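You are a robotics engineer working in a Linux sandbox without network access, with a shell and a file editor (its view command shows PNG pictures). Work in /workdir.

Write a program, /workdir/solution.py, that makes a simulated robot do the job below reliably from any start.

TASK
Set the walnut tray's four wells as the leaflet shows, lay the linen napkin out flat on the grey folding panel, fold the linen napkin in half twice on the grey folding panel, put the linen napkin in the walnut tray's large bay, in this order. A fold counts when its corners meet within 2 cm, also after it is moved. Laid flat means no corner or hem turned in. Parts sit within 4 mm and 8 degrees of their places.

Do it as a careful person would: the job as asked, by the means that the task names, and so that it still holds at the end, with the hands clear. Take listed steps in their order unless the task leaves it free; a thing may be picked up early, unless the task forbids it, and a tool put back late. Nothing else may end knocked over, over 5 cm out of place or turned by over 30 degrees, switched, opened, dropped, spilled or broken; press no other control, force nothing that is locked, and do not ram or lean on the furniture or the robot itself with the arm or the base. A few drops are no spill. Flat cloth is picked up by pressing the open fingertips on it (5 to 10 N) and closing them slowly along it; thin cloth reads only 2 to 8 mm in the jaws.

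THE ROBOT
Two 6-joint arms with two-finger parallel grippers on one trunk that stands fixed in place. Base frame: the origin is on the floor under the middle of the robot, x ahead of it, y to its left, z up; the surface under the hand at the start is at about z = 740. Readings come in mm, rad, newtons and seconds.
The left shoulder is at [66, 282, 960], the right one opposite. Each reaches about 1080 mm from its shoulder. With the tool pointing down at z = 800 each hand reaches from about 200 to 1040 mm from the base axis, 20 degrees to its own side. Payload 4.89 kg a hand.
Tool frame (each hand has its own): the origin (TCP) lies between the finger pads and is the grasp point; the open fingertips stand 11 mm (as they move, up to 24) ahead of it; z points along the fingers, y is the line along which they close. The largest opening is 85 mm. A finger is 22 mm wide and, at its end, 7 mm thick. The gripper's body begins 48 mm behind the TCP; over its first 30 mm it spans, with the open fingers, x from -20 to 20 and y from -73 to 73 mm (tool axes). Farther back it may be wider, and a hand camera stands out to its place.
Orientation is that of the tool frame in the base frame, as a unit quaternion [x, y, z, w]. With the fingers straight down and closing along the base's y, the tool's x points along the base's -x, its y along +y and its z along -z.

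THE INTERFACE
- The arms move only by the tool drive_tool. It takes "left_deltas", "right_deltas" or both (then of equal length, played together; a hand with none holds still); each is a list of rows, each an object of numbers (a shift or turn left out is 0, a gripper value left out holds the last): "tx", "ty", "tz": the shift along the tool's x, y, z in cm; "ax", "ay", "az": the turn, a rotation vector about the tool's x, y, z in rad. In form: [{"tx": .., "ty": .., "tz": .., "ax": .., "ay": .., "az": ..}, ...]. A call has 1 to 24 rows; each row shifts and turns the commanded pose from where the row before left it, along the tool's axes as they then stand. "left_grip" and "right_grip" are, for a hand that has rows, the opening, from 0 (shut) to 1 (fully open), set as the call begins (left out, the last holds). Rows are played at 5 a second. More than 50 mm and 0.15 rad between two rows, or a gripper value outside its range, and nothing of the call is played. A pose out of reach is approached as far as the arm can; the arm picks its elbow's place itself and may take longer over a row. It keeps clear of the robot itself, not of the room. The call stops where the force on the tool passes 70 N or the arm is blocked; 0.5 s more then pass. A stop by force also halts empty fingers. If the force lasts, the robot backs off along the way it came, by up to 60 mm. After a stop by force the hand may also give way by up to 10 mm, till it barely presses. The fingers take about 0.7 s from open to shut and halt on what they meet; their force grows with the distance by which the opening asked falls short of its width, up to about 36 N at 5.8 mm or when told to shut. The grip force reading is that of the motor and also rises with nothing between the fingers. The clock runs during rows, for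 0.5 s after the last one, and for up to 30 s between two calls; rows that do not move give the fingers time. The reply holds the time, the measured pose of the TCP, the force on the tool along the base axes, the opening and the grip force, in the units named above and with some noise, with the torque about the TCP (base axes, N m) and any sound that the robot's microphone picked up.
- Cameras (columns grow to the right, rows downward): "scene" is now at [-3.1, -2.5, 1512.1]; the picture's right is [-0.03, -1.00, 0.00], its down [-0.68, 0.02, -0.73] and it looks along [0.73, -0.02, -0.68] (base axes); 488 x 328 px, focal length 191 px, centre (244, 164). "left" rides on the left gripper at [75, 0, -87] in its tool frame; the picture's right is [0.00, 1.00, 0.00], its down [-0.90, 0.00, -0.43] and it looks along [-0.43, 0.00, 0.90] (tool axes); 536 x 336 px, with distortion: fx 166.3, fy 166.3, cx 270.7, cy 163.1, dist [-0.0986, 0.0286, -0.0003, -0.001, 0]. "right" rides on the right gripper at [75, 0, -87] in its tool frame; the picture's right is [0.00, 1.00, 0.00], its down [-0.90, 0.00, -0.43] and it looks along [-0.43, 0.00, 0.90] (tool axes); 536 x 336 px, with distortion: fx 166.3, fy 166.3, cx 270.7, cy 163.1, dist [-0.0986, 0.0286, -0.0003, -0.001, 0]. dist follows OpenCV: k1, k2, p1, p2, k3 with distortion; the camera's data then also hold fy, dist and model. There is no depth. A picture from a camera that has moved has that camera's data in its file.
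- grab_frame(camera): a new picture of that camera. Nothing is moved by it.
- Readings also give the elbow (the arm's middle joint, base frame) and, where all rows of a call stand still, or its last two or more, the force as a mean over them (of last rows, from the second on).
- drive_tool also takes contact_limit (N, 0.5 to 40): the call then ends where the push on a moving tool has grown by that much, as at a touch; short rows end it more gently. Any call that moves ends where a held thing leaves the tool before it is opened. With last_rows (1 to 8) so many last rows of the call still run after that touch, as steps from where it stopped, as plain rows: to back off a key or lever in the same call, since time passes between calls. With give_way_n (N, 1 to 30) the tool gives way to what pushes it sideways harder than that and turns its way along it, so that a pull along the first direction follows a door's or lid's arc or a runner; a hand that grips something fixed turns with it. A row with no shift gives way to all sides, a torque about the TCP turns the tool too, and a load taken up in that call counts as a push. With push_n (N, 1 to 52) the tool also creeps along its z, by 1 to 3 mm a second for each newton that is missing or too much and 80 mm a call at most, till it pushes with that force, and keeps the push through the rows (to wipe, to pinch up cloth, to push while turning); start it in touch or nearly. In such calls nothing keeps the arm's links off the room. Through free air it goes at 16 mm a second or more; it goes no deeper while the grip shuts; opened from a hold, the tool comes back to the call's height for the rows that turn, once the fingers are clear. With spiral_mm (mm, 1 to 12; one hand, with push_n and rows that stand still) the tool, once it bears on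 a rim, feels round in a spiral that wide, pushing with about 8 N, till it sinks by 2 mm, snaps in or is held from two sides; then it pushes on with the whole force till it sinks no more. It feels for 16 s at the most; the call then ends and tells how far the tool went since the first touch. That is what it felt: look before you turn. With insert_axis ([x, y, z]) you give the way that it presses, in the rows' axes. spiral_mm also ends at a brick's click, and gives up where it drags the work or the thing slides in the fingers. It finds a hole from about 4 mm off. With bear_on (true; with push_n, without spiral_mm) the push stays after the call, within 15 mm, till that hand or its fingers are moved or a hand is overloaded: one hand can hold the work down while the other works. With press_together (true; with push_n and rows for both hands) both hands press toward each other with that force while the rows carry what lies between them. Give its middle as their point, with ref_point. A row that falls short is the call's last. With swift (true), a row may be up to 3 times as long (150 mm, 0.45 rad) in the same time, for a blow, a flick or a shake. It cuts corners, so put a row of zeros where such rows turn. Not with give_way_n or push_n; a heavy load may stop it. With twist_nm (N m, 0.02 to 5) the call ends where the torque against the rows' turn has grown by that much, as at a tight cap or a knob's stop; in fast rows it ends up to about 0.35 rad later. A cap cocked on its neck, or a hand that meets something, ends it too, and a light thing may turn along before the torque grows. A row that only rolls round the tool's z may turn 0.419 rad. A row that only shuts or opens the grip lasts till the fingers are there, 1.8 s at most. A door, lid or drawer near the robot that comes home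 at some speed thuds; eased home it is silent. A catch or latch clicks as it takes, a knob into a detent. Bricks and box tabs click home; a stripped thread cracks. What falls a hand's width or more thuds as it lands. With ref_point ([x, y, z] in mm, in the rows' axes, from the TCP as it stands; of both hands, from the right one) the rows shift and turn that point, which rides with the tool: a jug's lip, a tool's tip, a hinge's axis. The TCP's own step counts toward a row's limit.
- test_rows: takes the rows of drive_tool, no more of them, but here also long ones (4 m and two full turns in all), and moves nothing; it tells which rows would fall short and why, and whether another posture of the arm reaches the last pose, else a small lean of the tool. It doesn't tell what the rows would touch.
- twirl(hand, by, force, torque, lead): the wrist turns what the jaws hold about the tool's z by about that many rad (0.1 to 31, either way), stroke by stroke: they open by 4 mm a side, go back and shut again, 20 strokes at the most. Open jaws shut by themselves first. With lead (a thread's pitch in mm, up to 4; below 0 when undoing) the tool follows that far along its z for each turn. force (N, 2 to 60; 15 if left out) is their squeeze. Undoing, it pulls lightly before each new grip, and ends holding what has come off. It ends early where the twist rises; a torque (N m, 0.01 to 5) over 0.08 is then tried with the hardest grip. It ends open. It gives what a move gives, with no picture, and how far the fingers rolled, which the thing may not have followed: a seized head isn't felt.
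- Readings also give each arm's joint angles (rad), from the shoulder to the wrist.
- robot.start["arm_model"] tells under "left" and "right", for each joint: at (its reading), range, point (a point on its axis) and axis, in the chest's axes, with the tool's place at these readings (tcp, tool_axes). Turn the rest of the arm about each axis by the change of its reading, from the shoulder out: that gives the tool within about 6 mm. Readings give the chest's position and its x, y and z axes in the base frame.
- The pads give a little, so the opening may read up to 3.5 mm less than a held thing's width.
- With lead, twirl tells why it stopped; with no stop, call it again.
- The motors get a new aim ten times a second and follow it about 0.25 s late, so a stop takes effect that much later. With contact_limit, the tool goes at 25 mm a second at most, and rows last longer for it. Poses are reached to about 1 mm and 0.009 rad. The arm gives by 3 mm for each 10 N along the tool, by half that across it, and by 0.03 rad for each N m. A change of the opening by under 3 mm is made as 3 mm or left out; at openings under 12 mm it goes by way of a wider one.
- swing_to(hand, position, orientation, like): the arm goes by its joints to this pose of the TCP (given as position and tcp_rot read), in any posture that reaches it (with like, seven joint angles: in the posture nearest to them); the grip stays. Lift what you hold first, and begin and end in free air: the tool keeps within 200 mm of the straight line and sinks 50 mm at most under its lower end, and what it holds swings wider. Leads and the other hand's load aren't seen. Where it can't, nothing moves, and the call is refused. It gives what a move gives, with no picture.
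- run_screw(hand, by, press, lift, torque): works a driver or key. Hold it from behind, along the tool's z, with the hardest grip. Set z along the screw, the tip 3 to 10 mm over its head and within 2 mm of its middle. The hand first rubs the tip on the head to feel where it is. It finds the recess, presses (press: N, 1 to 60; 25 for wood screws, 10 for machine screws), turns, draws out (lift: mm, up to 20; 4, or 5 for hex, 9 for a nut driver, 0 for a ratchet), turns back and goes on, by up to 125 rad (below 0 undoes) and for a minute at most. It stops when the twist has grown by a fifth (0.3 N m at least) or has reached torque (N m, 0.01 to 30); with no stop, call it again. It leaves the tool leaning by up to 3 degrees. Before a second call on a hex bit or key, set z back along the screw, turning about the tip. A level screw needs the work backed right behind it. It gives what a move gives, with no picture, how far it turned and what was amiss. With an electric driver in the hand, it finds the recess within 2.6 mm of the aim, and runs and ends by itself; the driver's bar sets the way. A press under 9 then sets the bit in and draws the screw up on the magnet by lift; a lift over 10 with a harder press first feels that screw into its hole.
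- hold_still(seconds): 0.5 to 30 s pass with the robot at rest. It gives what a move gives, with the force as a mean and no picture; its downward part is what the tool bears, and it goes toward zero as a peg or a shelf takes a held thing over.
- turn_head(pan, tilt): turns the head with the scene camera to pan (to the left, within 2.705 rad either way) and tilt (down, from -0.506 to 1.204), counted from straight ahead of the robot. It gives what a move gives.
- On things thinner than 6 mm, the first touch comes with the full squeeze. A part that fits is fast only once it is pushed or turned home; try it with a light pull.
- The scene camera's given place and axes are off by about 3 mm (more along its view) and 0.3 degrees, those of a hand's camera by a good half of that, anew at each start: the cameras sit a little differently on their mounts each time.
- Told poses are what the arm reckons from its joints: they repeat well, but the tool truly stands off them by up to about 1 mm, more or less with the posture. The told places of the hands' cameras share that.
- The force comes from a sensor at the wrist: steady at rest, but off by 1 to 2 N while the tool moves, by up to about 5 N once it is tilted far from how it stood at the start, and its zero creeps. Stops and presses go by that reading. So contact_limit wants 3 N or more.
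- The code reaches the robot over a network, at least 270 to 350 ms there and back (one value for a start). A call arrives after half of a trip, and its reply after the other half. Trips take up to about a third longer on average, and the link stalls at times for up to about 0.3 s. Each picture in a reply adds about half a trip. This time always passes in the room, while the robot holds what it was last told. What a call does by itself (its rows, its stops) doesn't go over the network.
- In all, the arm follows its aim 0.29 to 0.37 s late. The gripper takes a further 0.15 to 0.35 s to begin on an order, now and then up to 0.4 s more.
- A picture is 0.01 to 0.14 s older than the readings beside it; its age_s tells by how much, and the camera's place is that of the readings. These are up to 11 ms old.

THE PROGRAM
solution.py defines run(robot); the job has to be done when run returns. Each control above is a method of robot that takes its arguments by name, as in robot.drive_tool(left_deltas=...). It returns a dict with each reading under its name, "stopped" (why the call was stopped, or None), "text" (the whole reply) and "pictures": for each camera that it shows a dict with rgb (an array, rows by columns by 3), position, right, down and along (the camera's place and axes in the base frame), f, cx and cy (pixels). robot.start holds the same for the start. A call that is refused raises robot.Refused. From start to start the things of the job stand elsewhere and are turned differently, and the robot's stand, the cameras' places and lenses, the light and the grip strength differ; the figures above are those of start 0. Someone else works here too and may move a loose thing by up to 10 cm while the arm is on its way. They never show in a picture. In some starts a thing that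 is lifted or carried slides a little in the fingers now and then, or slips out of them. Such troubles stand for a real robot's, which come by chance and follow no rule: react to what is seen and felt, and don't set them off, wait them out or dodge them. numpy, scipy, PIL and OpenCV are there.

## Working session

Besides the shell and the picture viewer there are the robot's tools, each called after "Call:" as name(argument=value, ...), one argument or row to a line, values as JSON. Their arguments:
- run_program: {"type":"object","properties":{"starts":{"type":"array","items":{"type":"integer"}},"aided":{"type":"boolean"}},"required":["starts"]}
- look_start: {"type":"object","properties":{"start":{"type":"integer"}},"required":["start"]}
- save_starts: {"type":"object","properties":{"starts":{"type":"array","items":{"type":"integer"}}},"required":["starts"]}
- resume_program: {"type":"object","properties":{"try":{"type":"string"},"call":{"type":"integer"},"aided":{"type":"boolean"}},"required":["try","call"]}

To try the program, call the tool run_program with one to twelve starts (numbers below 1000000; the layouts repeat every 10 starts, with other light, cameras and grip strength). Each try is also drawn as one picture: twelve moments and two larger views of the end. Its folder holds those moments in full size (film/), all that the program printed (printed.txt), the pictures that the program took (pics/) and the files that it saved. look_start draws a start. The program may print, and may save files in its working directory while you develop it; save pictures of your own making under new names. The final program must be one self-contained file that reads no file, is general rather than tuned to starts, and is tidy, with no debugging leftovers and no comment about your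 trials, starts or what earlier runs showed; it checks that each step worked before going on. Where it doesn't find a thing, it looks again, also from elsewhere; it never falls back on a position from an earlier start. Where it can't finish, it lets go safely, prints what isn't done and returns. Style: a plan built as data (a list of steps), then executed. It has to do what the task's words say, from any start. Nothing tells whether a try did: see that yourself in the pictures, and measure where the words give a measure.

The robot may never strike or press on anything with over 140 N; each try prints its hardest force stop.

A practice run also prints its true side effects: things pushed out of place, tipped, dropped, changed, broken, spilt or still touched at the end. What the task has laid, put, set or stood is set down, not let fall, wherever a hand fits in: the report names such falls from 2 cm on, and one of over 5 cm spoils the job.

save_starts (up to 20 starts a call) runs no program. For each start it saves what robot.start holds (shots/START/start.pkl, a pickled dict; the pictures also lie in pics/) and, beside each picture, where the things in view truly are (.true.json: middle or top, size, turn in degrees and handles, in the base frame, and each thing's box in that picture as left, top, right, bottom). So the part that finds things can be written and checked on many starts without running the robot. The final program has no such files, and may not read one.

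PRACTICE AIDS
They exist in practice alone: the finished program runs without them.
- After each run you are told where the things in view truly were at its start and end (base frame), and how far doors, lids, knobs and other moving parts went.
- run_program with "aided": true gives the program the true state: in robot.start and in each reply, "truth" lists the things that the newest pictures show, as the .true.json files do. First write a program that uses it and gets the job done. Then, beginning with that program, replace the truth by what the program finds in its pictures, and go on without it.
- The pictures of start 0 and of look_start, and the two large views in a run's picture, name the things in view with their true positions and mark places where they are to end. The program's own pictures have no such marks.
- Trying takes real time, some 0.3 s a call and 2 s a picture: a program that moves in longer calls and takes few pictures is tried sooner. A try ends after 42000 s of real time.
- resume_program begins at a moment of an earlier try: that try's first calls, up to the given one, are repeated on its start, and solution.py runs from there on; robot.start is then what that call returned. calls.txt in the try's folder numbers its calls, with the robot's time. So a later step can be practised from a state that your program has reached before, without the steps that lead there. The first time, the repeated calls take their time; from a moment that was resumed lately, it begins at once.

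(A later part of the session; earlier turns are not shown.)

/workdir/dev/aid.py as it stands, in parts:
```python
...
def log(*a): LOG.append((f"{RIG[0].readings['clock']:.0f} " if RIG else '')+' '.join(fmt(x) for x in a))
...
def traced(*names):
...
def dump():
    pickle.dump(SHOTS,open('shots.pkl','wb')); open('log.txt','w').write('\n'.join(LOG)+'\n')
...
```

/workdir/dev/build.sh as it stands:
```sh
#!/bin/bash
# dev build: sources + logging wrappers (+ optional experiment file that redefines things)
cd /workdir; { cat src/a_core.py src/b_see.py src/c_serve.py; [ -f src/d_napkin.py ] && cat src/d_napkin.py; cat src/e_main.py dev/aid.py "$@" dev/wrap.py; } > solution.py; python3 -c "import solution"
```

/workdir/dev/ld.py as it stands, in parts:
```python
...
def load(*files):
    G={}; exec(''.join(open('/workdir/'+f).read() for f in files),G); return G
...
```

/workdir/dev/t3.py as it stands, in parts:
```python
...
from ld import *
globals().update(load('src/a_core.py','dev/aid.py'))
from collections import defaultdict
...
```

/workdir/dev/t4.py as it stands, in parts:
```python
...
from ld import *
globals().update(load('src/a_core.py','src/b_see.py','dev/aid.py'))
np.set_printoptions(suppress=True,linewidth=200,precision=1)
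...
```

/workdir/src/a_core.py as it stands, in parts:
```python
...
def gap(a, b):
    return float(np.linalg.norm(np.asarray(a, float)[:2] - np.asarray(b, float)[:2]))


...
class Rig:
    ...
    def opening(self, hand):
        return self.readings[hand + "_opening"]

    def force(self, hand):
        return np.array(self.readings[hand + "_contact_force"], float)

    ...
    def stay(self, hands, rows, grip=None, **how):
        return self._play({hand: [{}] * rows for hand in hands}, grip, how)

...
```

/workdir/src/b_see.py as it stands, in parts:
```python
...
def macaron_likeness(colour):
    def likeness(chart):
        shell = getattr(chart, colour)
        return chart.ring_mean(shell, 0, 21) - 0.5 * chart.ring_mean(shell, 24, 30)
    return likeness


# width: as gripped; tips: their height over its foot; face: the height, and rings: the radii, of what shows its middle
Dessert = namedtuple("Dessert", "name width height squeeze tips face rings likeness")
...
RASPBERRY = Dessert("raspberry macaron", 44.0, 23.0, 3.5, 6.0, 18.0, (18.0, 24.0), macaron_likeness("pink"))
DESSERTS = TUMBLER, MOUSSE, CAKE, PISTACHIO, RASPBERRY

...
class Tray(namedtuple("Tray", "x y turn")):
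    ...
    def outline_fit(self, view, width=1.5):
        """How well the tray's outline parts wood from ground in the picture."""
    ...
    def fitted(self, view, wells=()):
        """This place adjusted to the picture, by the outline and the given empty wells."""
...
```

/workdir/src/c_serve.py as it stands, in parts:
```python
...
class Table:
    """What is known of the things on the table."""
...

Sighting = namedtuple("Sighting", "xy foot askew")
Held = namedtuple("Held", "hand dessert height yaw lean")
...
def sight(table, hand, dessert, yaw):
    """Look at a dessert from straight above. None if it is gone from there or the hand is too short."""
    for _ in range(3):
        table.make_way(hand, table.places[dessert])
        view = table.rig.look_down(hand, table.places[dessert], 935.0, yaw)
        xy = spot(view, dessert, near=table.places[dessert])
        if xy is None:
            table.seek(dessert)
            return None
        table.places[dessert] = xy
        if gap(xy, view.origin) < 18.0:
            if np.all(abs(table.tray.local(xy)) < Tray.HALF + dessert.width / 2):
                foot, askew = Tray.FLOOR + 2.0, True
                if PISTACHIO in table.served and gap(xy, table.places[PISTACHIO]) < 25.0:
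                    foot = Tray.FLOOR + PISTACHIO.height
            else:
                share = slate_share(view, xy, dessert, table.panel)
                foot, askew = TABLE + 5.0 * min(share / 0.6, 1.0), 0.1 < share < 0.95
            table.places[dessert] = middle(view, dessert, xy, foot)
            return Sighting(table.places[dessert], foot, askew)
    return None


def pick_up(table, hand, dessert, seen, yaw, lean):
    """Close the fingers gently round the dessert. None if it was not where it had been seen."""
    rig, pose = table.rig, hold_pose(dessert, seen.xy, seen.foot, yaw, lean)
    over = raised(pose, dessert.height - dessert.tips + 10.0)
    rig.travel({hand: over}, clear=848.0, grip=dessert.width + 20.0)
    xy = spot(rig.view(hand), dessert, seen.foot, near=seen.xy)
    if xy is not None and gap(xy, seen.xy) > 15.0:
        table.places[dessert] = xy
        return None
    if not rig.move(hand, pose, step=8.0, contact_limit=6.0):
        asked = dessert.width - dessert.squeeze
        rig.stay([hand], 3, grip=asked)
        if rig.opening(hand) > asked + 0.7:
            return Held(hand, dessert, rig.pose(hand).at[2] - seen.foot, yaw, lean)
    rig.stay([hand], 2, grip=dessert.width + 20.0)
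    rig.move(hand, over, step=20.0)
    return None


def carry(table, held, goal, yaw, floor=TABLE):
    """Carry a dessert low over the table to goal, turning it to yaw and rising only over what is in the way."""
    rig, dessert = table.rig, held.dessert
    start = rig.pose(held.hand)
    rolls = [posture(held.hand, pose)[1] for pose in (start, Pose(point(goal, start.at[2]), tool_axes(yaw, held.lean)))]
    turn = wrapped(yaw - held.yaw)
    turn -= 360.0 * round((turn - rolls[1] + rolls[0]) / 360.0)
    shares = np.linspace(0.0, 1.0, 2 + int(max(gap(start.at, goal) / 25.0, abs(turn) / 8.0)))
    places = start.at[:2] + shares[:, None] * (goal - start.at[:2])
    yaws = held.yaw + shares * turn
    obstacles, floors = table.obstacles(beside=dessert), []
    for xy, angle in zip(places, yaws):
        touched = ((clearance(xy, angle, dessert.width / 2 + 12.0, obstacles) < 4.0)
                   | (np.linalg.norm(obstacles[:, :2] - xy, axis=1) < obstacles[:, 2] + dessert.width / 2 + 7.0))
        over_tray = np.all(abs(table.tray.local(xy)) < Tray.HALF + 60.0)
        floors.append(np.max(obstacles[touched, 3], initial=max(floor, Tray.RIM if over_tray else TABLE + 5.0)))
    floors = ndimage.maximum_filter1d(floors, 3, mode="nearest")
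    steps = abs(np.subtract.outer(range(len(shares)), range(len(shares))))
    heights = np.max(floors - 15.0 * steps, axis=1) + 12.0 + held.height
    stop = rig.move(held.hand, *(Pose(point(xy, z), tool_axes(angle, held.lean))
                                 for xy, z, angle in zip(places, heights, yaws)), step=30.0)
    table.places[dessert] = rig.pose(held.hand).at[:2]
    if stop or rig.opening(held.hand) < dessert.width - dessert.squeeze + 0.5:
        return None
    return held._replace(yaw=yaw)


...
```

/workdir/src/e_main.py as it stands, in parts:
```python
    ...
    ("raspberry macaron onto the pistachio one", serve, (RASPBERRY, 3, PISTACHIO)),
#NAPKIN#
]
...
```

```bash
cd /workdir && cat dev/lib1.py dev/f2.py dev/e9.py dev/e10.py dev/e11.py dev/ld.py dev/mont.py dev/mock.py; nproc; free -g
```

```text
import math, time, pickle
import numpy as np, cv2
from scipy.spatial.transform import Rotation as Rot

HANDS=('left','right')
DOWN = np.array([[-1.,0,0],[0,1,0],[0,0,-1]])
UP=np.array([0,0,1.])
def unit(v): v=np.asarray(v,float); return v/np.linalg.norm(v)
def head(v): return math.degrees(math.atan2(v[1],v[0]))
def dirv(a): return np.array([math.cos(math.radians(a)),math.sin(math.radians(a))])
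def P(xy,z): return np.array([xy[0],xy[1],z],float)
def ori(yaw=0., tilt=0., toward=None):
    """yaw about z (deg), then lean the fingers by tilt toward the heading 'toward'."""
    R = Rot.from_euler('z', yaw, degrees=True).as_matrix() @ DOWN
    t = math.radians(yaw if toward is None else toward)
    return Rot.from_rotvec(np.array([math.sin(t), -math.cos(t), 0]) * math.radians(tilt)).as_matrix() @ R
SH={'left':np.array([60,420,960.]),'right':np.array([60,-420,960.])}
def span(h,p,R):
    W=p-242*R[:,2]-SH[h]
    sg=1 if h=='left' else -1
    e=P(dirv(head(W)+sg*math.degrees(math.asin(min(1,134/math.hypot(W[0],W[1]))))),0); n=np.cross(UP,e); W=W-n*(W@n)
    a=unit(np.cross(R[:,2],n))
    tw=math.degrees(math.atan2(np.cross(a,-R[:,0])@-R[:,2],a@-R[:,0]))
    return float(np.linalg.norm(W-100*a)),tw

class Cam:
    def __init__(s,d):
        s.rgb=d['rgb']; s.o=np.array(d['position'],float)
        s.R=np.array([d['right'],d['down'],d['along']],float)
        s.K=np.array([[d['f'],0,d['cx']],[0,d.get('fy',d['f']),d['cy']],[0,0,1]],float)
        s.dist=np.array(d['dist'],float) if d.get('dist') is not None else np.zeros(5)
    def proj(s,X):
        c=(np.asarray(X,float)-s.o)@s.R.T
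        z=np.maximum(c[...,2],1e-3); x=c[...,0]/z; y=c[...,1]/z; r2=np.minimum(x*x+y*y,25)
        k1,k2,p1,p2,k3=s.dist; g=1+r2*(k1+r2*(k2+r2*k3))
        return np.stack([s.K[0,0]*(x*g+2*p1*x*y+p2*(r2+2*x*x))+s.K[0,2], s.K[1,1]*(y*g+p1*(r2+2*y*y)+2*p2*x*y)+s.K[1,2]],-1)
    def top(s,x0,x1,y0,y1,z=740,res=1.):
        X,Y=np.meshgrid(np.arange(x1,x0,-res),np.arange(y1,y0,-res),indexing='ij')
        uv=s.proj(np.stack([X,Y,X*0+z],-1)).astype(np.float32)
        return cv2.remap(s.rgb,uv[...,0],uv[...,1],cv2.INTER_CUBIC)

class Bot:
    def __init__(s, robot):
        s.r = robot; s.last = robot.start; s.nap=None
    def pose(s, h):
        return np.array(s.last[h+'_position'], float), Rot.from_quat(s.last[h+'_tcp_rot']).as_matrix()
    def rows(s, a, b, n):
        (p0,R0),(p1,R1) = a,b
        w = Rot.from_matrix(R0.T@R1).as_rotvec()/n
        out=[]; R=R0
        for i in range(n):
            d = R.T@(p1-p0)/n/10
            out.append(dict(tx=float(d[0]),ty=float(d[1]),tz=float(d[2]),ax=float(w[0]),ay=float(w[1]),az=float(w[2])))
            R = R@Rot.from_rotvec(w).as_matrix()
        return out
    def path(s, ways, step=40., turn=0.13, grip=None, still=0, **kw):
        """ways: list of {hand:(p,R)}"""
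        hs=list(ways[0]); cur={h:s.pose(h) for h in hs}; rows={h:[] for h in hs}
        for w in ways:
            w={h:(np.array(w[h][0],float),w[h][1]) for h in hs}
            n=1
            for h,(p,R) in w.items():
                sp=span(h,p,R)
                if sp[0]>812 or abs(sp[1])>172: print('  !! reach',h,np.round(p),np.round(sp))
                n = max(n, math.ceil(np.linalg.norm(p-cur[h][0])/step), math.ceil(np.linalg.norm(Rot.from_matrix(cur[h][1].T@R).as_rotvec())/turn))
            for h in hs: rows[h]+=s.rows(cur[h],w[h],n)
            cur=w
        for h in hs: rows[h]+=[{}]*still
        for i in range(0,len(rows[hs[0]]),24):
            a = {h+'_deltas': rows[h][i:i+24] for h in hs}
            if grip is not None and i==0:
                for h in hs: a[h+'_grip']=grip/85
            s.last = s.r.drive_tool(**a, **kw)
            if s.last['stopped']:
                if 'contact_limit' not in kw: print('STOP', s.last['stopped'])
                return False
        for h in hs:
            p,R=s.pose(h); e=p-cur[h][0]
            if np.linalg.norm(e)>6: print('  off',h,np.round(e,1))
        return True
    def move(s, **kw):
        w={h:kw.pop(h) for h in HANDS if h in kw}
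        return s.path([w],**kw)
    def shift(s,hs,d,**kw):
        return s.path([{h:(s.pose(h)[0]+np.array(d),s.pose(h)[1]) for h in hs}],**kw)
    def stay(s,hs,n,grip=None,**kw):
        a={h+'_deltas':[{}]*n for h in hs}
        if grip is not None: a.update({h+'_grip':grip/85 for h in hs})
        s.last=s.r.drive_tool(**a,**kw)
    def cam(s,c):
        r=s.r.grab_frame(camera=c)
        T=r.get('truth'); T=T.get('things') if isinstance(T,dict) else T
        for t in T or []:
            if t['name']=='linen napkin': s.nap=t
        return Cam(r['pictures'][c])

def show(b,tag,cams=('scene',),top=False):
    for c in cams:
        k=b.cam(c)
        im=k.top(560,1060,-330,270,res=1.) if top else (k.rgb if c=='scene' else k.rgb[::-1,::-1])
        cv2.imwrite(f'v_{tag}_{c}.png', im[...,::-1])
    n=b.nap
    print(tag, [[int(x) for x in c] for c in n['own_corners']], n['lies_open'], n['top_z'])
    return np.array(n['own_corners'])
def rd(b,hs,tag=''):
    l=b.last
    for h in hs: print(' ',tag,h,l[h+'_position'],'F',l[h+'_contact_force'],'op',l[h+'_opening'],'gf',l[h+'_gripper_force'],'t',l['clock'])
def tipz(R,op=30):
    """TCP height at which the lowest fingertip corner meets the table"""
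    return 740+24*-R[2,2]+11*abs(R[2,0])+(op/2+7)*abs(R[2,1])
def at_tip(xy,R,z):
    """TCP such that the middle of the fingertips is over xy; z is clearance"""
    return P(xy-24*R[:2,2], tipz(R)+z)
def pinch(b,spots,op=36,steps=(18,0),F=7):
    hs=list(spots)
    b.path([{h:(at_tip(xy,R,50),R) for h,(xy,R) in spots.items()}],grip=op)
    b.path([{h:(at_tip(xy,R,5),R) for h,(xy,R) in spots.items()}],step=20)
    b.stay(hs,3,push_n=F); rd(b,hs,'push')
    for g in steps:
        b.stay(hs,3,grip=g,push_n=F); rd(b,hs,f'close{g}')
def both(x,y,z,tilt,w=262):
    R=ori(0,tilt); return {'left':(at_tip(np.array([x,y+w/2]),R,z),R),'right':(at_tip(np.array([x,y-w/2]),R,z),R)}

def look(b,tag,x=800,y=-70):
    b.path([{h:(P(b.pose(h)[0],max(850,b.pose(h)[0][2])),b.pose(h)[1]) for h in HANDS}],step=25)
    b.move(left=((650,330,950),ori(0)),right=((x+20,y,960),ori(0)),grip=85)
    k=b.cam('right'); cv2.imwrite(f'v_{tag}_top.png',k.top(590,990,-280,140,res=.8)[...,::-1])
    n=b.nap; C=np.array(n['own_corners'])
    print(tag, C.astype(int).tolist(), n['lies_open'], n['top_z'], 'd',[round(np.linalg.norm(C[i]-C[j])) for i,j in((0,1),(1,2),(2,3),(3,0),(0,2),(1,3))])
    return C[:,:2]
def thing(b,name):
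    T=b.r.start['truth']; T=T.get('things') if isinstance(T,dict) else T
    return [t for t in T if t['name']==name][0]
def layout(b):
    return {92:0,-48:1,147:2,-165:3,103:4,164:5,-95:6,-41:7,109:8,113:9}[int(round(thing(b,'walnut tray')['yaw']))]
def reachtilt(h,xy,yaw,toward,z=0,lim=795,t0=0):
    for t in range(t0,60,2):
        R=ori(yaw,t,toward)
        if span(h,at_tip(xy,R,z),R)[0]<lim: break
    return R
def topview(b,tag,c=(790,-50),h='right',other=None):
    b.path([{k:(P(b.pose(k)[0],max(850,b.pose(k)[0][2])),b.pose(k)[1]) for k in HANDS}],step=30)
    b.move(left=((650,330,950),ori(0)),right=((c[0]-10,c[1],980),ori(0)),grip=85)
    k=b.cam('right'); cv2.imwrite(f'v_{tag}_top.png',k.top(c[0]-190,c[0]+190,c[1]-190,c[1]+190,res=1)[...,::-1])
    n=b.nap; C=np.array(n['own_corners'])
    print(tag, C.astype(int).tolist(), n['lies_open'], n['top_z'], 'd',[round(np.linalg.norm(C[i]-C[j])) for i,j in((0,1),(1,2),(2,3),(3,0),(0,2),(1,3))])
    return C[:,:2]
def tip(xy,z,R): return (P(xy,740+z)-24*R[:,2],R)
def snap(b,tag,cams=HANDS):
    for c in cams:
        k=b.cam(c); cv2.imwrite(f'v_{tag}_{c}.png',(k.rgb if c=='scene' else k.rgb[::-1,::-1])[...,::-1])
def ops(b,hs,tag=''): print(' ',tag,[(b.last[h+'_opening'],round(b.last[h+'_contact_force'][2],1),round(b.last[h+'_position'][2],1)) for h in hs])
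def pinch2(b,spots,op=34,F=7,steps=(0,)):
    hs=list(spots)
    b.path([{h:(at_tip(xy,R,40),R) for h,(xy,R) in spots.items()}],grip=op)
    b.path([{h:(at_tip(xy,R,3),R) for h,(xy,R) in spots.items()}],step=20)
    b.stay(hs,5,push_n=F); ops(b,hs,'push')
    for g in steps: b.stay(hs,3,grip=g,push_n=F)
    ops(b,hs,'shut')

def run(robot):
    rig=Rig(robot); L=layout(); rig.rest(RIGHT); d=CAKE
    for a,tz in ((38.5,10),(37.5,10),(36.5,10),(35.5,10),(39,6),(37.5,6),(34,20),(36,20)):
        t=TRUTH[d.name]; xy=np.array(t['centre'][:2]); tb=Table(rig); tb.places={o:np.array(TRUTH[o.name]['centre'][:2]) for o in DESSERTS}
        yaw=roomiest_yaw(tb,LEFT,d,xy,0,0); p=hold_pose(d._replace(tips=tz),xy,t['foot_top_z'][0],yaw,0); o=[]
        if gap(rig.pose(LEFT).at,xy)>20: rig.travel({LEFT:raised(p,45)},clear=848,grip=d.width+20)
        rig.move(LEFT,p,step=15); rig.stay([LEFT],1,grip=44)
        f=lambda s: o.append(f"{rig.opening(LEFT)}/{rig.readings['left_gripper_force']}{'!' if s else ''}")
        f(rig.stay([LEFT],1,grip=a)); f(rig.stay([LEFT],3))
        f(rig.move(LEFT,raised(p,8),raised(p,20),raised(p,8),step=30)); f(rig.stay([LEFT],15))
        rig.picture(LEFT); o.append(str(TRUTH[d.name]['foot_top_z'][0]-t['foot_top_z'][0])); rig.move(LEFT,p,step=10)
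        print(a,tz,*o); rig.stay([LEFT],1,grip=50); rig.picture(LEFT)
def run(robot):
    b=Bot(robot); L=layout(b); py=thing(b,'grey folding panel')['top'][1]
    op={0:26,3:34,4:26,5:34,6:26,8:26}[L]; fast=L in(0,5,6)
    print('layout',L,'op',op,'fast',fast)
    C=show(b,'00'); A=C[1][:2]; u=unit(C[2][:2]-A); v=np.array([u[1],-u[0]]); d=op/2-3
    if L not in (5,6):
        R=ori(head(v)-90); p=A+14*u+d*v
        b.move(right=((700,-400,950),ori(0)), left=(P(A,880),R))
        pinch(b,{'left':(p,R)},op=op,steps=(0,))
        b.shift(['left'],(0,0,15),step=12)
        q=np.array([880,20]); R=reachtilt('left',q,-90,-90)
        b.path([{'left':(at_tip(q,R,12),R)},{'left':(at_tip(q,R,4),R)}],step=25)
        b.stay(['left'],1,grip=op+6)
        b.shift(['left'],(0,0,50),step=25)
    b.move(left=((850,250,950),ori(0,10)),right=((700,-300,950),ori(40)),grip=85)
    C=show(b,'01',('left',)); A=C[1][:2]; B=C[2][:2]; u=unit(B-A); v=np.array([u[1],-u[0]]); yaw=head(v)
    pl,pr=B-14*u+d*v,A+14*u+d*v
    RL=reachtilt('left',pl,yaw-90,yaw-90); RR=reachtilt('right',pr,yaw+90,yaw+90)
    b.move(left=(at_tip(pl,RL,100),RL),right=(at_tip(pr,RR,100),RR))
    pinch(b,{'left':(pl,RL),'right':(pr,RR)},op=op,steps=(0,))
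    show(b,'02',HANDS)
    b.shift(HANDS,(0,0,25),step=12)
    y=py+210-165
    def two(x,y,z,tilt,w=276):
        RL=ori(-90,tilt,0); RR=ori(90,tilt,0)
        return {'left':(P([x,y+w/2],740+z)-24*RL[:,2],RL),'right':(P([x,y-w/2],740+z)-24*RR[:,2],RR)}
    m=(pl+pr)/2
    b.path([two(830,m[1]-40,150,20,270),two(830,(m[1]+y)/2,325,35),two(990,y,325,52)],step=25,still=6); rd(b,HANDS)
    show(b,'03',('scene','left'))
    if fast: b.path([two(900,y,280,42),two(800,y,200,28)],step=49,turn=.15); b.path([two(720,y,60,10),two(680,y,20,0),two(645,y,10,0)],step=20)
    else: b.path([two(990,y,305,52),two(880,y,265,40),two(780,y,170,25),two(710,y,60,10),two(680,y,20,0),two(645,y,10,0)],step=20)
    show(b,'04',HANDS)
    b.stay(HANDS,1,grip=op+10)
    show(b,'05',HANDS)
    b.path([{h:(P(b.pose(h)[0],850),b.pose(h)[1]) for h in HANDS}],step=25)
    b.move(left=((650,330,950),ori(0)),right=((830,y,980),ori(0,10)),grip=85)
    k=b.cam('right'); cv2.imwrite('v_06_top.png',k.top(590,990,y-200,y+200,res=1)[...,::-1])
    n=b.nap; C=np.array(n['own_corners'])
    print('END', C.astype(int).tolist(), n['lies_open'], n['top_z'], 'd',[round(np.linalg.norm(C[i]-C[j])) for i,j in((0,1),(1,2),(2,3),(3,0),(0,2),(1,3))])
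def run(robot):
    b=Bot(robot); b.cam('scene'); C=np.array(b.nap['own_corners'])[:,:2]
    n=(C[1]+C[2])/2; f=(C[0]+C[3])/2; v=unit(f-n); u=np.array([-v[1],v[0]]); yaw=head(v)
    pl=n+13*v; pr=f-13*v
    RL=ori(yaw-180+0.01); RL=ori(yaw); RR=reachtilt('right',pr,yaw,yaw)
    b.move(left=(at_tip(pl+[0,150],RL,150),RL),right=(at_tip(pr,RR,100),RR))
    b.move(left=(at_tip(pl,RL,100),RL),right=(at_tip(pr,RR,100),RR))
    pinch2(b,{'left':(pl,RL),'right':(pr,RR)},op=30)
    snap(b,'01')
    w=np.linalg.norm(pr-pl); RL=ori(0); RR=ori(0,16)
    def two(y,z): return {'left':tip([655,y],z,RL),'right':tip([655+w,y],z,RR)}
    y=(pl+pr)[1]/2
    b.shift(HANDS,(0,0,20),step=12)
    b.path([two(y,100),two(y,185),two(y-120,185)],step=25,still=3); ops(b,HANDS)
    snap(b,'02',('left','right','scene'))
    y-=120
    b.path([two(y+a,z) for a,z in ((0,155),(55,132),(105,85),(140,30),(155,12),(175,6))],step=15)
    snap(b,'03')
    b.stay(HANDS,1,grip=25)
    topview(b,'04',(790,y+100))
def run(robot):
    b=Bot(robot); b.cam('scene'); C=np.array(b.nap['own_corners'])[:,:2]; print(C.tolist())
    H=['right']; c=C[0]; a=unit(C[3]-c); v=unit(C[1]-c); v=unit(v-a*(v@a))   # a along far hem, v inward
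    op=34
    R=ori(head(a)); p=c+14*a+(op/2-3)*v
    b.move(right=(at_tip(p,R,40),R),grip=op); b.move(right=(at_tip(p,R,3),R),step=20)
    b.stay(H,5,push_n=7); ops(b,H); snap(b,'01',H)
    b.stay(H,3,grip=18,push_n=7); snap(b,'02',H)
    b.stay(H,3,grip=0,push_n=7); ops(b,H); snap(b,'03',H)
    b.move(right=tip(p+20*v,50,R),step=15); snap(b,'04',H)
    b.path([{'right':tip(p,10,R)},{'right':tip(p-14*v,2,R)}],step=10); snap(b,'05',H)
    b.stay(H,2,grip=25); snap(b,'06',H)
    b.shift(H,(0,0,25)); snap(b,'07',H)
    # near corner: closed fingers pressed on the ridge, then slid outward
    c=C[1]; a=unit(C[2]-c); v=unit(C[0]-c); v=unit(v-a*(v@a)); R=ori(head(a)); p=c+14*a+35*v
    b.move(right=tip(p,40,R),grip=0);b.move(right=tip(p,12,R)); snap(b,'08',H)
    b.move(right=tip(p,3,R),step=10); b.stay(H,2,push_n=3); snap(b,'09',H)
    b.shift(H,P(-45*v,0),step=6,push_n=3); snap(b,'10',H)
    b.shift(H,(0,0,15)); snap(b,'11',H)
    topview(b,'12',(790,0))
import sys,pickle,glob,runpy,numpy as np,cv2
sys.path.insert(0,'/workdir/dev')
from mont import mont
def load(*files):
    G={}; exec(''.join(open('/workdir/'+f).read() for f in files),G); return G
def shots(pat):
    for d in sorted(glob.glob(f'/workdir/runs/{pat}/shots.pkl')):
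        for s in pickle.load(open(d,'rb')): s['run']=d.split('/')[-2]; yield s
def lab(im,t):
    im=np.ascontiguousarray(im); cv2.putText(im,t,(3,12),0,.4,(0,255,0),1); return im
import sys,cv2,numpy as np,os
def mont(files,out='tmp/a.png',cols=3,sc=1.2,crop=None,rot=False):
    ims=[]
    for f in files:
        im=cv2.imread(f) if isinstance(f,str) else f
        if crop: im=im[crop[1]:crop[3],crop[0]:crop[2]]
        if rot: im=im[::-1,::-1]
        im=cv2.resize(im,None,fx=sc,fy=sc,interpolation=cv2.INTER_CUBIC if sc>=1 else cv2.INTER_AREA)
        if isinstance(f,str): cv2.putText(im,os.path.basename(f)[:-4],(5,18),0,.6,(0,255,0),2)
        ims.append(im)
    H=max(i.shape[0] for i in ims);W=max(i.shape[1] for i in ims)
    ims=[cv2.copyMakeBorder(i,0,H-i.shape[0],0,W-i.shape[1],0) for i in ims]
    while len(ims)%cols: ims.append(ims[0]*0)
    cv2.imwrite(out,np.vstack([np.hstack(ims[i:i+cols]) for i in range(0,len(ims),cols)]))
if __name__=='__main__':
    import argparse
    a=argparse.ArgumentParser();a.add_argument('files',nargs='+');a.add_argument('-o',default='tmp/a.png');a.add_argument('-c',type=int,default=3);a.add_argument('-s',type=float,default=1.2);a.add_argument('--crop',type=int,nargs=4);a.add_argument('--rot',action='store_true')
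    a=a.parse_args();mont(a.files,a.o,a.c,a.s,a.crop,a.rot)
"""kinematic mock: python3 dev/mock.py [layouts]; catches python errors, reach problems"""
import sys,pickle,json,glob,os,copy,numpy as np,runpy
from scipy.spatial.transform import Rotation as Rot
class Refused(Exception): pass
class Mock:
    Refused=Refused
    def __init__(s,n,G):
        s.G=G; s.start=pickle.load(open(f'/workdir/shots/{n}/start.pkl','rb'))
        s.T=json.load(open(glob.glob(f'/workdir/shots/{n}/pics/*scene*.true.json')[0]))['things']; s.start['truth']=s.T
        s.st={k:v for k,v in s.start.items() if k not in('pictures',)}; s.t=0; s.n=0; s.warn=set()
    def drive_tool(s,**a):
        json.dumps(a); s.n+=1; L=set()
        for h in('left','right'):
            if h+'_deltas' not in a: continue
            rows=a[h+'_deltas']; assert 1<=len(rows)<=24; L.add(len(rows))
            p=np.array(s.st[h+'_position']); R=Rot.from_quat(s.st[h+'_tcp_rot']).as_matrix()
            for r in rows:
                d=np.array([r.get(k,0) for k in('tx','ty','tz')])*10; w=np.array([r.get(k,0) for k in('ax','ay','az')])
                assert np.linalg.norm(d)<=50.01 and np.linalg.norm(w)<=.1501,(d,w)
                p=p+R@d; R=R@Rot.from_rotvec(w).as_matrix()
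                sp=s.G['posture'](h,s.G['Pose'](p,R))
                if (sp[0]>811 or abs(sp[1])>173) and s.n not in s.warn: s.warn.add(s.n); print('  !!reach call',s.n,h,np.round(p),np.round(sp))
            s.st[h+'_position']=list(p); s.st[h+'_tcp_rot']=list(Rot.from_matrix(R).as_quat())
            hd=s.__dict__.setdefault('held',{})
            if h in hd and a.get(h+'_grip',0)*85>hd[h]['size'][0]+4: hd.pop(h)
            if h in hd: hd[h]['centre'][:2]=[float(x) for x in p[:2]]; hd[h]['tilt']=0
            elif h+'_grip' in a and p[2]<830:
                for t in s.T:
                    if 'size' in t and 'centre' in t and t['size'][0]<60 and np.hypot(*(p[:2]-t['centre'][:2]))<10 and a[h+'_grip']*85<t['size'][0]: hd[h]=t
            if h+'_grip' in a: assert 0<=a[h+'_grip']<=1; s.st[h+'_opening']=max(a[h+'_grip']*85,2)
        assert len(L)==1; s.t+=L.pop()*.2+.85; s.st['clock']=s.t
        return dict(s.st)
    def grab_frame(s,camera):
        s.t+=.5; return dict(pictures={camera:s.start['pictures'][camera]},truth=copy.deepcopy(s.T),stopped=None)
    def __getattr__(s,k): return lambda **a: dict(s.st)
if __name__=='__main__':
    os.makedirs('/workdir/tmp/m',exist_ok=True); G=runpy.run_path('/workdir/solution.py'); os.chdir('/workdir/tmp/m')
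    import io,contextlib
    for n in [int(x) for x in sys.argv[1:]] or range(10):
        m=Mock(n,G); f=io.StringIO()
        with contextlib.redirect_stdout(f): G['run'](m)
        print(n,'calls',m.n,'t',round(m.t),*[l for l in f.getvalue().split('\n') if '!!' in l][:4])
2
               total        used        free      shared  buff/cache   available
Mem:               3           0           3           0           0           3
Swap:              0           0           0
```

View /workdir/start0/pics/000_scene.png

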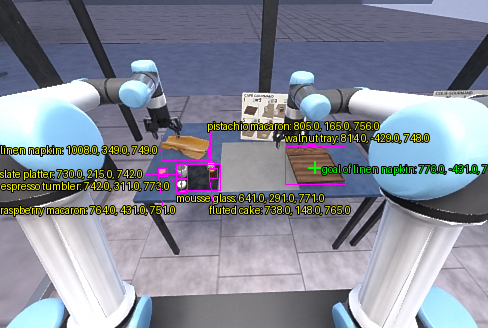

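```bash
cd /workdir && python3 - <<'E'
import re
p='src/b_see.py'; s=open(p).read()
a=s.index('# width: as gripped;'); b=s.index('DESSERTS = TUMBLER')
s=s[:a]+'''# grip: the opening that holds it unharmed; tips: the fingertips' height over its foot;
# face and rings: the height and the radii of what shows its middle from above
Dessert = namedtuple("Dessert", "name width height grip tips face rings likeness")
TUMBLER = Dessert("espresso tumbler", 56.0, 56.0, 50.0, 24.0, 56.0, (20.0, 30.0), tumbler_likeness)
MOUSSE = Dessert("mousse glass", 46.0, 52.0, 40.0, 18.0, 41.0, (15.0, 24.0), mousse_likeness)
CAKE = Dessert("fluted cake", 40.0, 41.0, 37.0, 10.0, 38.0, (4.0, 19.0), cake_likeness)
PISTACHIO = Dessert("pistachio macaron", 44.0, 23.0, 42.5, 7.0, 18.0, (18.0, 24.0), macaron_likeness("green"))
RASPBERRY = Dessert("raspberry macaron", 44.0, 23.0, 42.5, 6.0, 18.0, (18.0, 24.0), macaron_likeness("pink"))
'''+s[b:]
open(p,'w').write(s)
p='src/a_core.py'; s=open(p).read()
s=s.replace('''    def force(self, hand):
''','''    def squeeze(self, hand):
        return self.readings[hand + "_gripper_force"]

    def force(self, hand):
''')
open(p,'w').write(s)
p='src/c_serve.py'; s=open(p).read()
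s=s.replace('''        asked = dessert.width - dessert.squeeze
        rig.stay([hand], 3, grip=asked)
        if rig.opening(hand) > asked + 0.7:
''','''        for opening in (dessert.width + 3.5, dessert.grip, None):
            rig.stay([hand], 1, grip=opening)
        if rig.squeeze(hand) > LIGHTEST_HOLD:
''')
s=s.replace('''    if stop or rig.opening(held.hand) < dessert.width - dessert.squeeze + 0.5:
''','''    if stop or rig.squeeze(held.hand) < LIGHTEST_HOLD:
''')
s=s.replace('''Sighting = namedtuple(''','''LIGHTEST_HOLD = 0.35
Sighting = namedtuple(''')
s=s.replace("0.1 < share < 0.95","0.1 < share < 0.4")
open(p,'w').write(s)
E
grep -n "def traced" -A12 dev/aid.py | head -20; cat runs/016_start41/log.txt | grep -v pic# | head -60; ls runs/016_start41; tail -5 runs/016_start41/calls.txt
```

```text
35:def traced(*names):
36-    G=globals()
37-    for n in names:
38-        def mk(f,n):
39-            def w(*a,**k):
40-                r=f(*a,**k); rd=RIG[0].readings
41-                log(n,*[x for x in a if isinstance(x,(str,Dessert))],'->',r,*([(rd['left_opening'],rd['left_gripper_force'],rd['right_opening'],rd['right_gripper_force'])] if n in('pick_up','pinch') else []))
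42-                return r
43-            return w
44-        if n in G: G[n]=mk(G[n],n)
45-def dump():
46-    pickle.dump(SHOTS,open('shots.pkl','wb')); open('log.txt','w').write('\n'.join(LOG)+'\n')
47-def layout():
8 find_tray -> (842.0 -443.3 -48.1)
18 mount_error -> (-1.8 0.3 0.4)
18 tray_aside -> (845.1 -486.8 -70.4)
18 best_rim_hold -> ((123.0 75) -90 -8)
22 tray_stands True 1.7 0.33
42 find_tray -> (844.2 -486.4 -69.8)
45 well_approach espr -> (-69.7 0)
52 sight right espr -> None
52 well_approach espr -> (-69.7 0)
55 sight left espr -> ((787.7 302.6) 740.0 False)
64 pick_up left espr -> (left espr 43.4 0.0 0.0) (55.2 20.0 85.2 0.0)
83 set_down -> -0.1
83 well_approach espr -> (-69.7 0)
91 sight right espr -> ((738.7 -65.4) 740.0 False)
99 pick_up right espr -> (right espr 43.7 -69.7 0) (85.2 0.1 55.2 20.2)
104 tray_stands True 1.3 0.38
115 set_down -> -0.1
117 tray_stands True 0.3 0.36
117 offset_from_well espr -> 0.1
117 well_approach mous -> (-69.7 0)
122 sight right mous -> ((599.9 34.0) 742.8 True)
130 pick_up right mous -> (right mous 39.3 -69.7 0.0) (85.2 0.1 46.0 18.9)
142 set_down -> -0.2
142 well_approach mous -> (-69.7 0)
144 sight right mous -> ((740.7 -64.2) 740.0 False)
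152 pick_up right mous -> (right mous 40.2 -69.7 0) (85.2 0.0 45.2 19.9)
157 tray_stands True 0.4 0.33
169 set_down -> -0.1
170 tray_stands True 0.9 0.45
170 offset_from_well mous -> 0.8
170 well_approach flut -> (-69.5 0)
176 sight right flut -> ((634.7 99.4) 745.0 True)
185    STOP stopped in row 3 (right hand): the held thing left the tool; the commanded pose is now the
185 pick_up right flut -> (right flut 32.3 -69.5 0.0) (85.2 0.2 38.0 4.6)
197 set_down -> -0.9
197 well_approach flut -> (-69.5 0)
198 sight right flut -> ((740.7 -64.1) 740.0 False)
207    STOP stopped in row 3 (right hand): the held thing left the tool; the commanded pose is now the
207 pick_up right flut -> (right flut 32.3 -69.5 0) (85.2 0.0 38.4 3.4)
213 tray_stands True 0.6 0.38
223    STOP stopped in row 12 (right hand): the held thing left the tool; the commanded pose is now th
226 set_down -> -2.7
228 tray_stands True 0.3 0.47
228 offset_from_well flut -> 0.8
228 well_approach flut -> (-69.6 0)
230 sight right flut -> ((747.4 -557.2) 749.0 True)
238    STOP stopped in row 3 (right hand): the held thing left the tool; the commanded pose is now the
238 pick_up right flut -> (right flut 31.8 -69.6 0.0) (85.2 0.2 42.0 1.8)
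247 well_approach flut -> (-69.6 0)
249 sight right flut -> ((739.9 -62.6) 740.0 False)
260 pick_up right flut -> None (85.2 0.1 60.1 0.0)
260 well_approach flut -> (-69.6 0)
263 sight right flut -> ((739.4 -62.7) 740.0 False)
271    STOP stopped in row 3 (right hand): the held thing left the tool; the commanded pose is now the
271 pick_up right flut -> (right flut 31.6 -69.6 0) (85.2 0.0 38.0 3.4)
273    STOP stopped in row 5 (right hand): the held thing left the tool; the commanded pose is now the
276 well_approach flut -> (-69.6 0)
285 sight right flut -> None
285 well_approach flut -> (-69.6 0)
291 sight right flut -> ((743.8 -89.0) 740.0 False)
calls.txt
film.png
log.txt
printed.txt
solution.py
364 640.8 s drive_tool
365 642.9 s drive_tool
366 644.3 s drive_tool
367 645.7 s drive_tool
368 648.6 s drive_tool
```

```bash
cd /workdir && python3 - <<'E'
import json,glob
for n in range(10):
    T=json.load(open(glob.glob(f'shots/{n}/pics/*scene*.true.json')[0]))['things']
    if n==0:
        for t in T: print(t)
    print(n,[(t['name'][:5],[round(x) for x in t.get('centre',t.get('top'))][:2],t.get('tilt')) for t in T if t['name'][:4] not in('leaf',)])
E
```

```text
{'name': 'walnut tray', 'centre': [814.0, -429.0, 748.0], 'size': [256.0, 308.0, 17.0], 'yaw': 92.0, 'tilt': 0, 'foot_top_z': [740.0, 757.0], 'box': [285, 146, 345, 184]}
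{'name': 'espresso tumbler', 'centre': [742.0, 311.0, 773.0], 'size': [56.0, 55.0, 56.0], 'yaw': -92.0, 'tilt': 0, 'foot_top_z': [745.0, 801.0], 'box': [176, 164, 187, 178]}
{'name': 'mousse glass', 'centre': [641.0, 291.0, 771.0], 'size': [46.0, 46.0, 52.0], 'yaw': -137.0, 'tilt': 0, 'foot_top_z': [745.0, 797.0], 'box': [176, 179, 187, 192]}
{'name': 'fluted cake', 'centre': [738.0, 148.0, 765.0], 'size': [42.0, 42.0, 41.0], 'yaw': -48.0, 'tilt': 0, 'foot_top_z': [745.0, 786.0], 'box': [209, 168, 217, 178]}
{'name': 'pistachio macaron', 'centre': [805.0, 165.0, 756.0], 'size': [44.0, 44.0, 23.0], 'yaw': -179.0, 'tilt': 0, 'foot_top_z': [745.0, 768.0], 'box': [207, 162, 214, 169]}
{'name': 'raspberry macaron', 'centre': [764.0, 431.0, 751.0], 'size': [44.0, 44.0, 23.0], 'yaw': -95.0, 'tilt': 0, 'foot_top_z': [740.0, 763.0], 'box': [158, 168, 167, 176]}
{'name': 'linen napkin', 'centre': [1008.0, 349.0, 749.0], 'corners': [[988.0, 504.0, 741.0], [872.0, 244.0, 742.0], [1042.0, 191.0, 745.0], [1114.0, 477.0, 749.0]], 'top_z': 779.0, 'own_corners': [[986.0, 214.0, 741.0], [872.0, 244.0, 742.0], [1000.0, 499.0, 777.0], [1082.0, 463.0, 741.0]], 'lies_open': 0.45, 'box': [161, 135, 210, 160]}
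{'name': 'grey folding panel', 'top': [830.0, -100.0, 740.0], 'size': [420.0, 420.0], 'yaw': 0.0}
{'name': "walnut tray's large bay", 'top': [776.0, -431.0, 747.0], 'size': [236.0, 212.0], 'yaw': 92.0}
{'name': 'slate platter', 'centre': [730.0, 215.0, 742.0], 'size': [200.0, 190.0, 5.0], 'yaw': -90.0, 'tilt': 0, 'foot_top_z': [740.0, 745.0], 'box': [181, 164, 220, 190]}
0 [('walnu', [814, -429], 0), ('espre', [742, 311], 0), ('mouss', [641, 291], 0), ('flute', [738, 148], 0), ('pista', [805, 165], 0), ('raspb', [764, 431], 0), ('linen', [1008, 349], None), ('grey ', [830, -100], None), ('walnu', [776, -431], None), ('slate', [730, 215], 0)]
1 [('walnu', [846, -443], 0), ('espre', [787, 299], 0), ('mouss', [602, 34], 9), ('flute', [635, 100], 0), ('pista', [720, 43], 0), ('raspb', [702, 174], 0), ('linen', [991, 209], None), ('grey ', [830, -200], None), ('walnu', [874, -417], None), ('slate', [718, 116], 0)]
2 [('walnu', [864, -445], 0), ('espre', [759, 170], 0), ('mouss', [687, 55], 0), ('flute', [657, 146], 0), ('pista', [782, 32], 0), ('raspb', [762, 287], 0), ('linen', [960, 204], None), ('grey ', [830, -200], None), ('walnu', [844, -476], None), ('slate', [717, 128], 0)]
3 [('walnu', [772, -373], 0), ('espre', [630, 159], 0), ('mouss', [868, 385], 0), ('flute', [795, 299], 0), ('pista', [800, 197], 0), ('raspb', [770, 423], 0), ('linen', [999, 253], None), ('grey ', [830, -100], None), ('walnu', [782, -410], None), ('slate', [715, 230], 0)]
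4 [('walnu', [831, -428], 0), ('espre', [789, 310], 0), ('mouss', [645, 137], 0), ('flute', [797, 220], 0), ('pista', [643, 223], 0), ('raspb', [724, 409], 0), ('linen', [983, 324], None), ('grey ', [830, -100], None), ('walnu', [794, -437], None), ('slate', [716, 220], 0)]
5 [('walnu', [811, -616], 0), ('espre', [720, 334], 0), ('mouss', [609, -87], 0), ('flute', [707, 234], 9), ('pista', [858, 271], 0), ('raspb', [648, 72], 0), ('linen', [978, 216], None), ('grey ', [830, -200], None), ('walnu', [800, -653], None), ('slate', [717, 121], 0)]
6 [('walnu', [848, -434], 0), ('espre', [689, 170], 0), ('mouss', [649, 73], 0), ('flute', [645, 261], 0), ('pista', [768, 23], 0), ('raspb', [715, 279], 0), ('linen', [1011, 180], None), ('grey ', [830, -200], None), ('walnu', [886, -438], None), ('slate', [723, 110], 0)]
7 [('walnu', [810, -435], 0), ('espre', [857, 275], 0), ('mouss', [633, 32], 10), ('flute', [757, 32], 13), ('pista', [604, 108], 11), ('raspb', [753, 128], 0), ('linen', [999, 136], None), ('grey ', [830, -200], None), ('walnu', [835, -406], None), ('slate', [716, 140], 0)]
8 [('walnu', [816, -458], 0), ('espre', [789, 337], 0), ('mouss', [599, 54], 0), ('flute', [695, 462], 0), ('pista', [692, 348], 0), ('raspb', [627, 279], 15), ('linen', [982, 348], None), ('grey ', [830, -50], None), ('walnu', [780, -470], None), ('slate', [730, 272], 0)]
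9 [('walnu', [842, -484], 0), ('espre', [660, 376], 13), ('mouss', [790, 420], 0), ('flute', [619, 277], 9), ('pista', [748, 249], 0), ('raspb', [638, 191], 0), ('linen', [1016, 359], None), ('grey ', [830, -50], None), ('walnu', [807, -499], None), ('slate', [728, 264], 0)]
```

```bash
cd /workdir && cat > dev/wrap.py <<'E'

traced('sight','pick_up','set_down','offset_from_well','tray_aside','best_rim_hold','mount_error','find_tray','pinch')
_ts=Table.tray_stands
def _t(self,view):
    r=_ts(self,view); t=self.tray.fitted(view); log('tray_stands',r,round(gap(t,self.tray),1),f'{t.outline_fit(view,3.):.2f}'); return r
Table.tray_stands=_t
_carry=carry
def carry(table,held,*a,**k):
    r=_carry(table,held,*a,**k); log('carry',r is not None,table.rig.opening(held.hand),table.rig.squeeze(held.hand)); return r
_run=run
def run(robot):
    try: _run(robot)
    except Exception: print(traceback.format_exc()[-500:])
    finally: dump()
E
sed -i 's/#NAPKIN#/    #NAPKIN#/' src/e_main.py; dev/build.sh && timeout 250 python3 dev/mock.py 0
```

```text
0 calls 50 t 86
```

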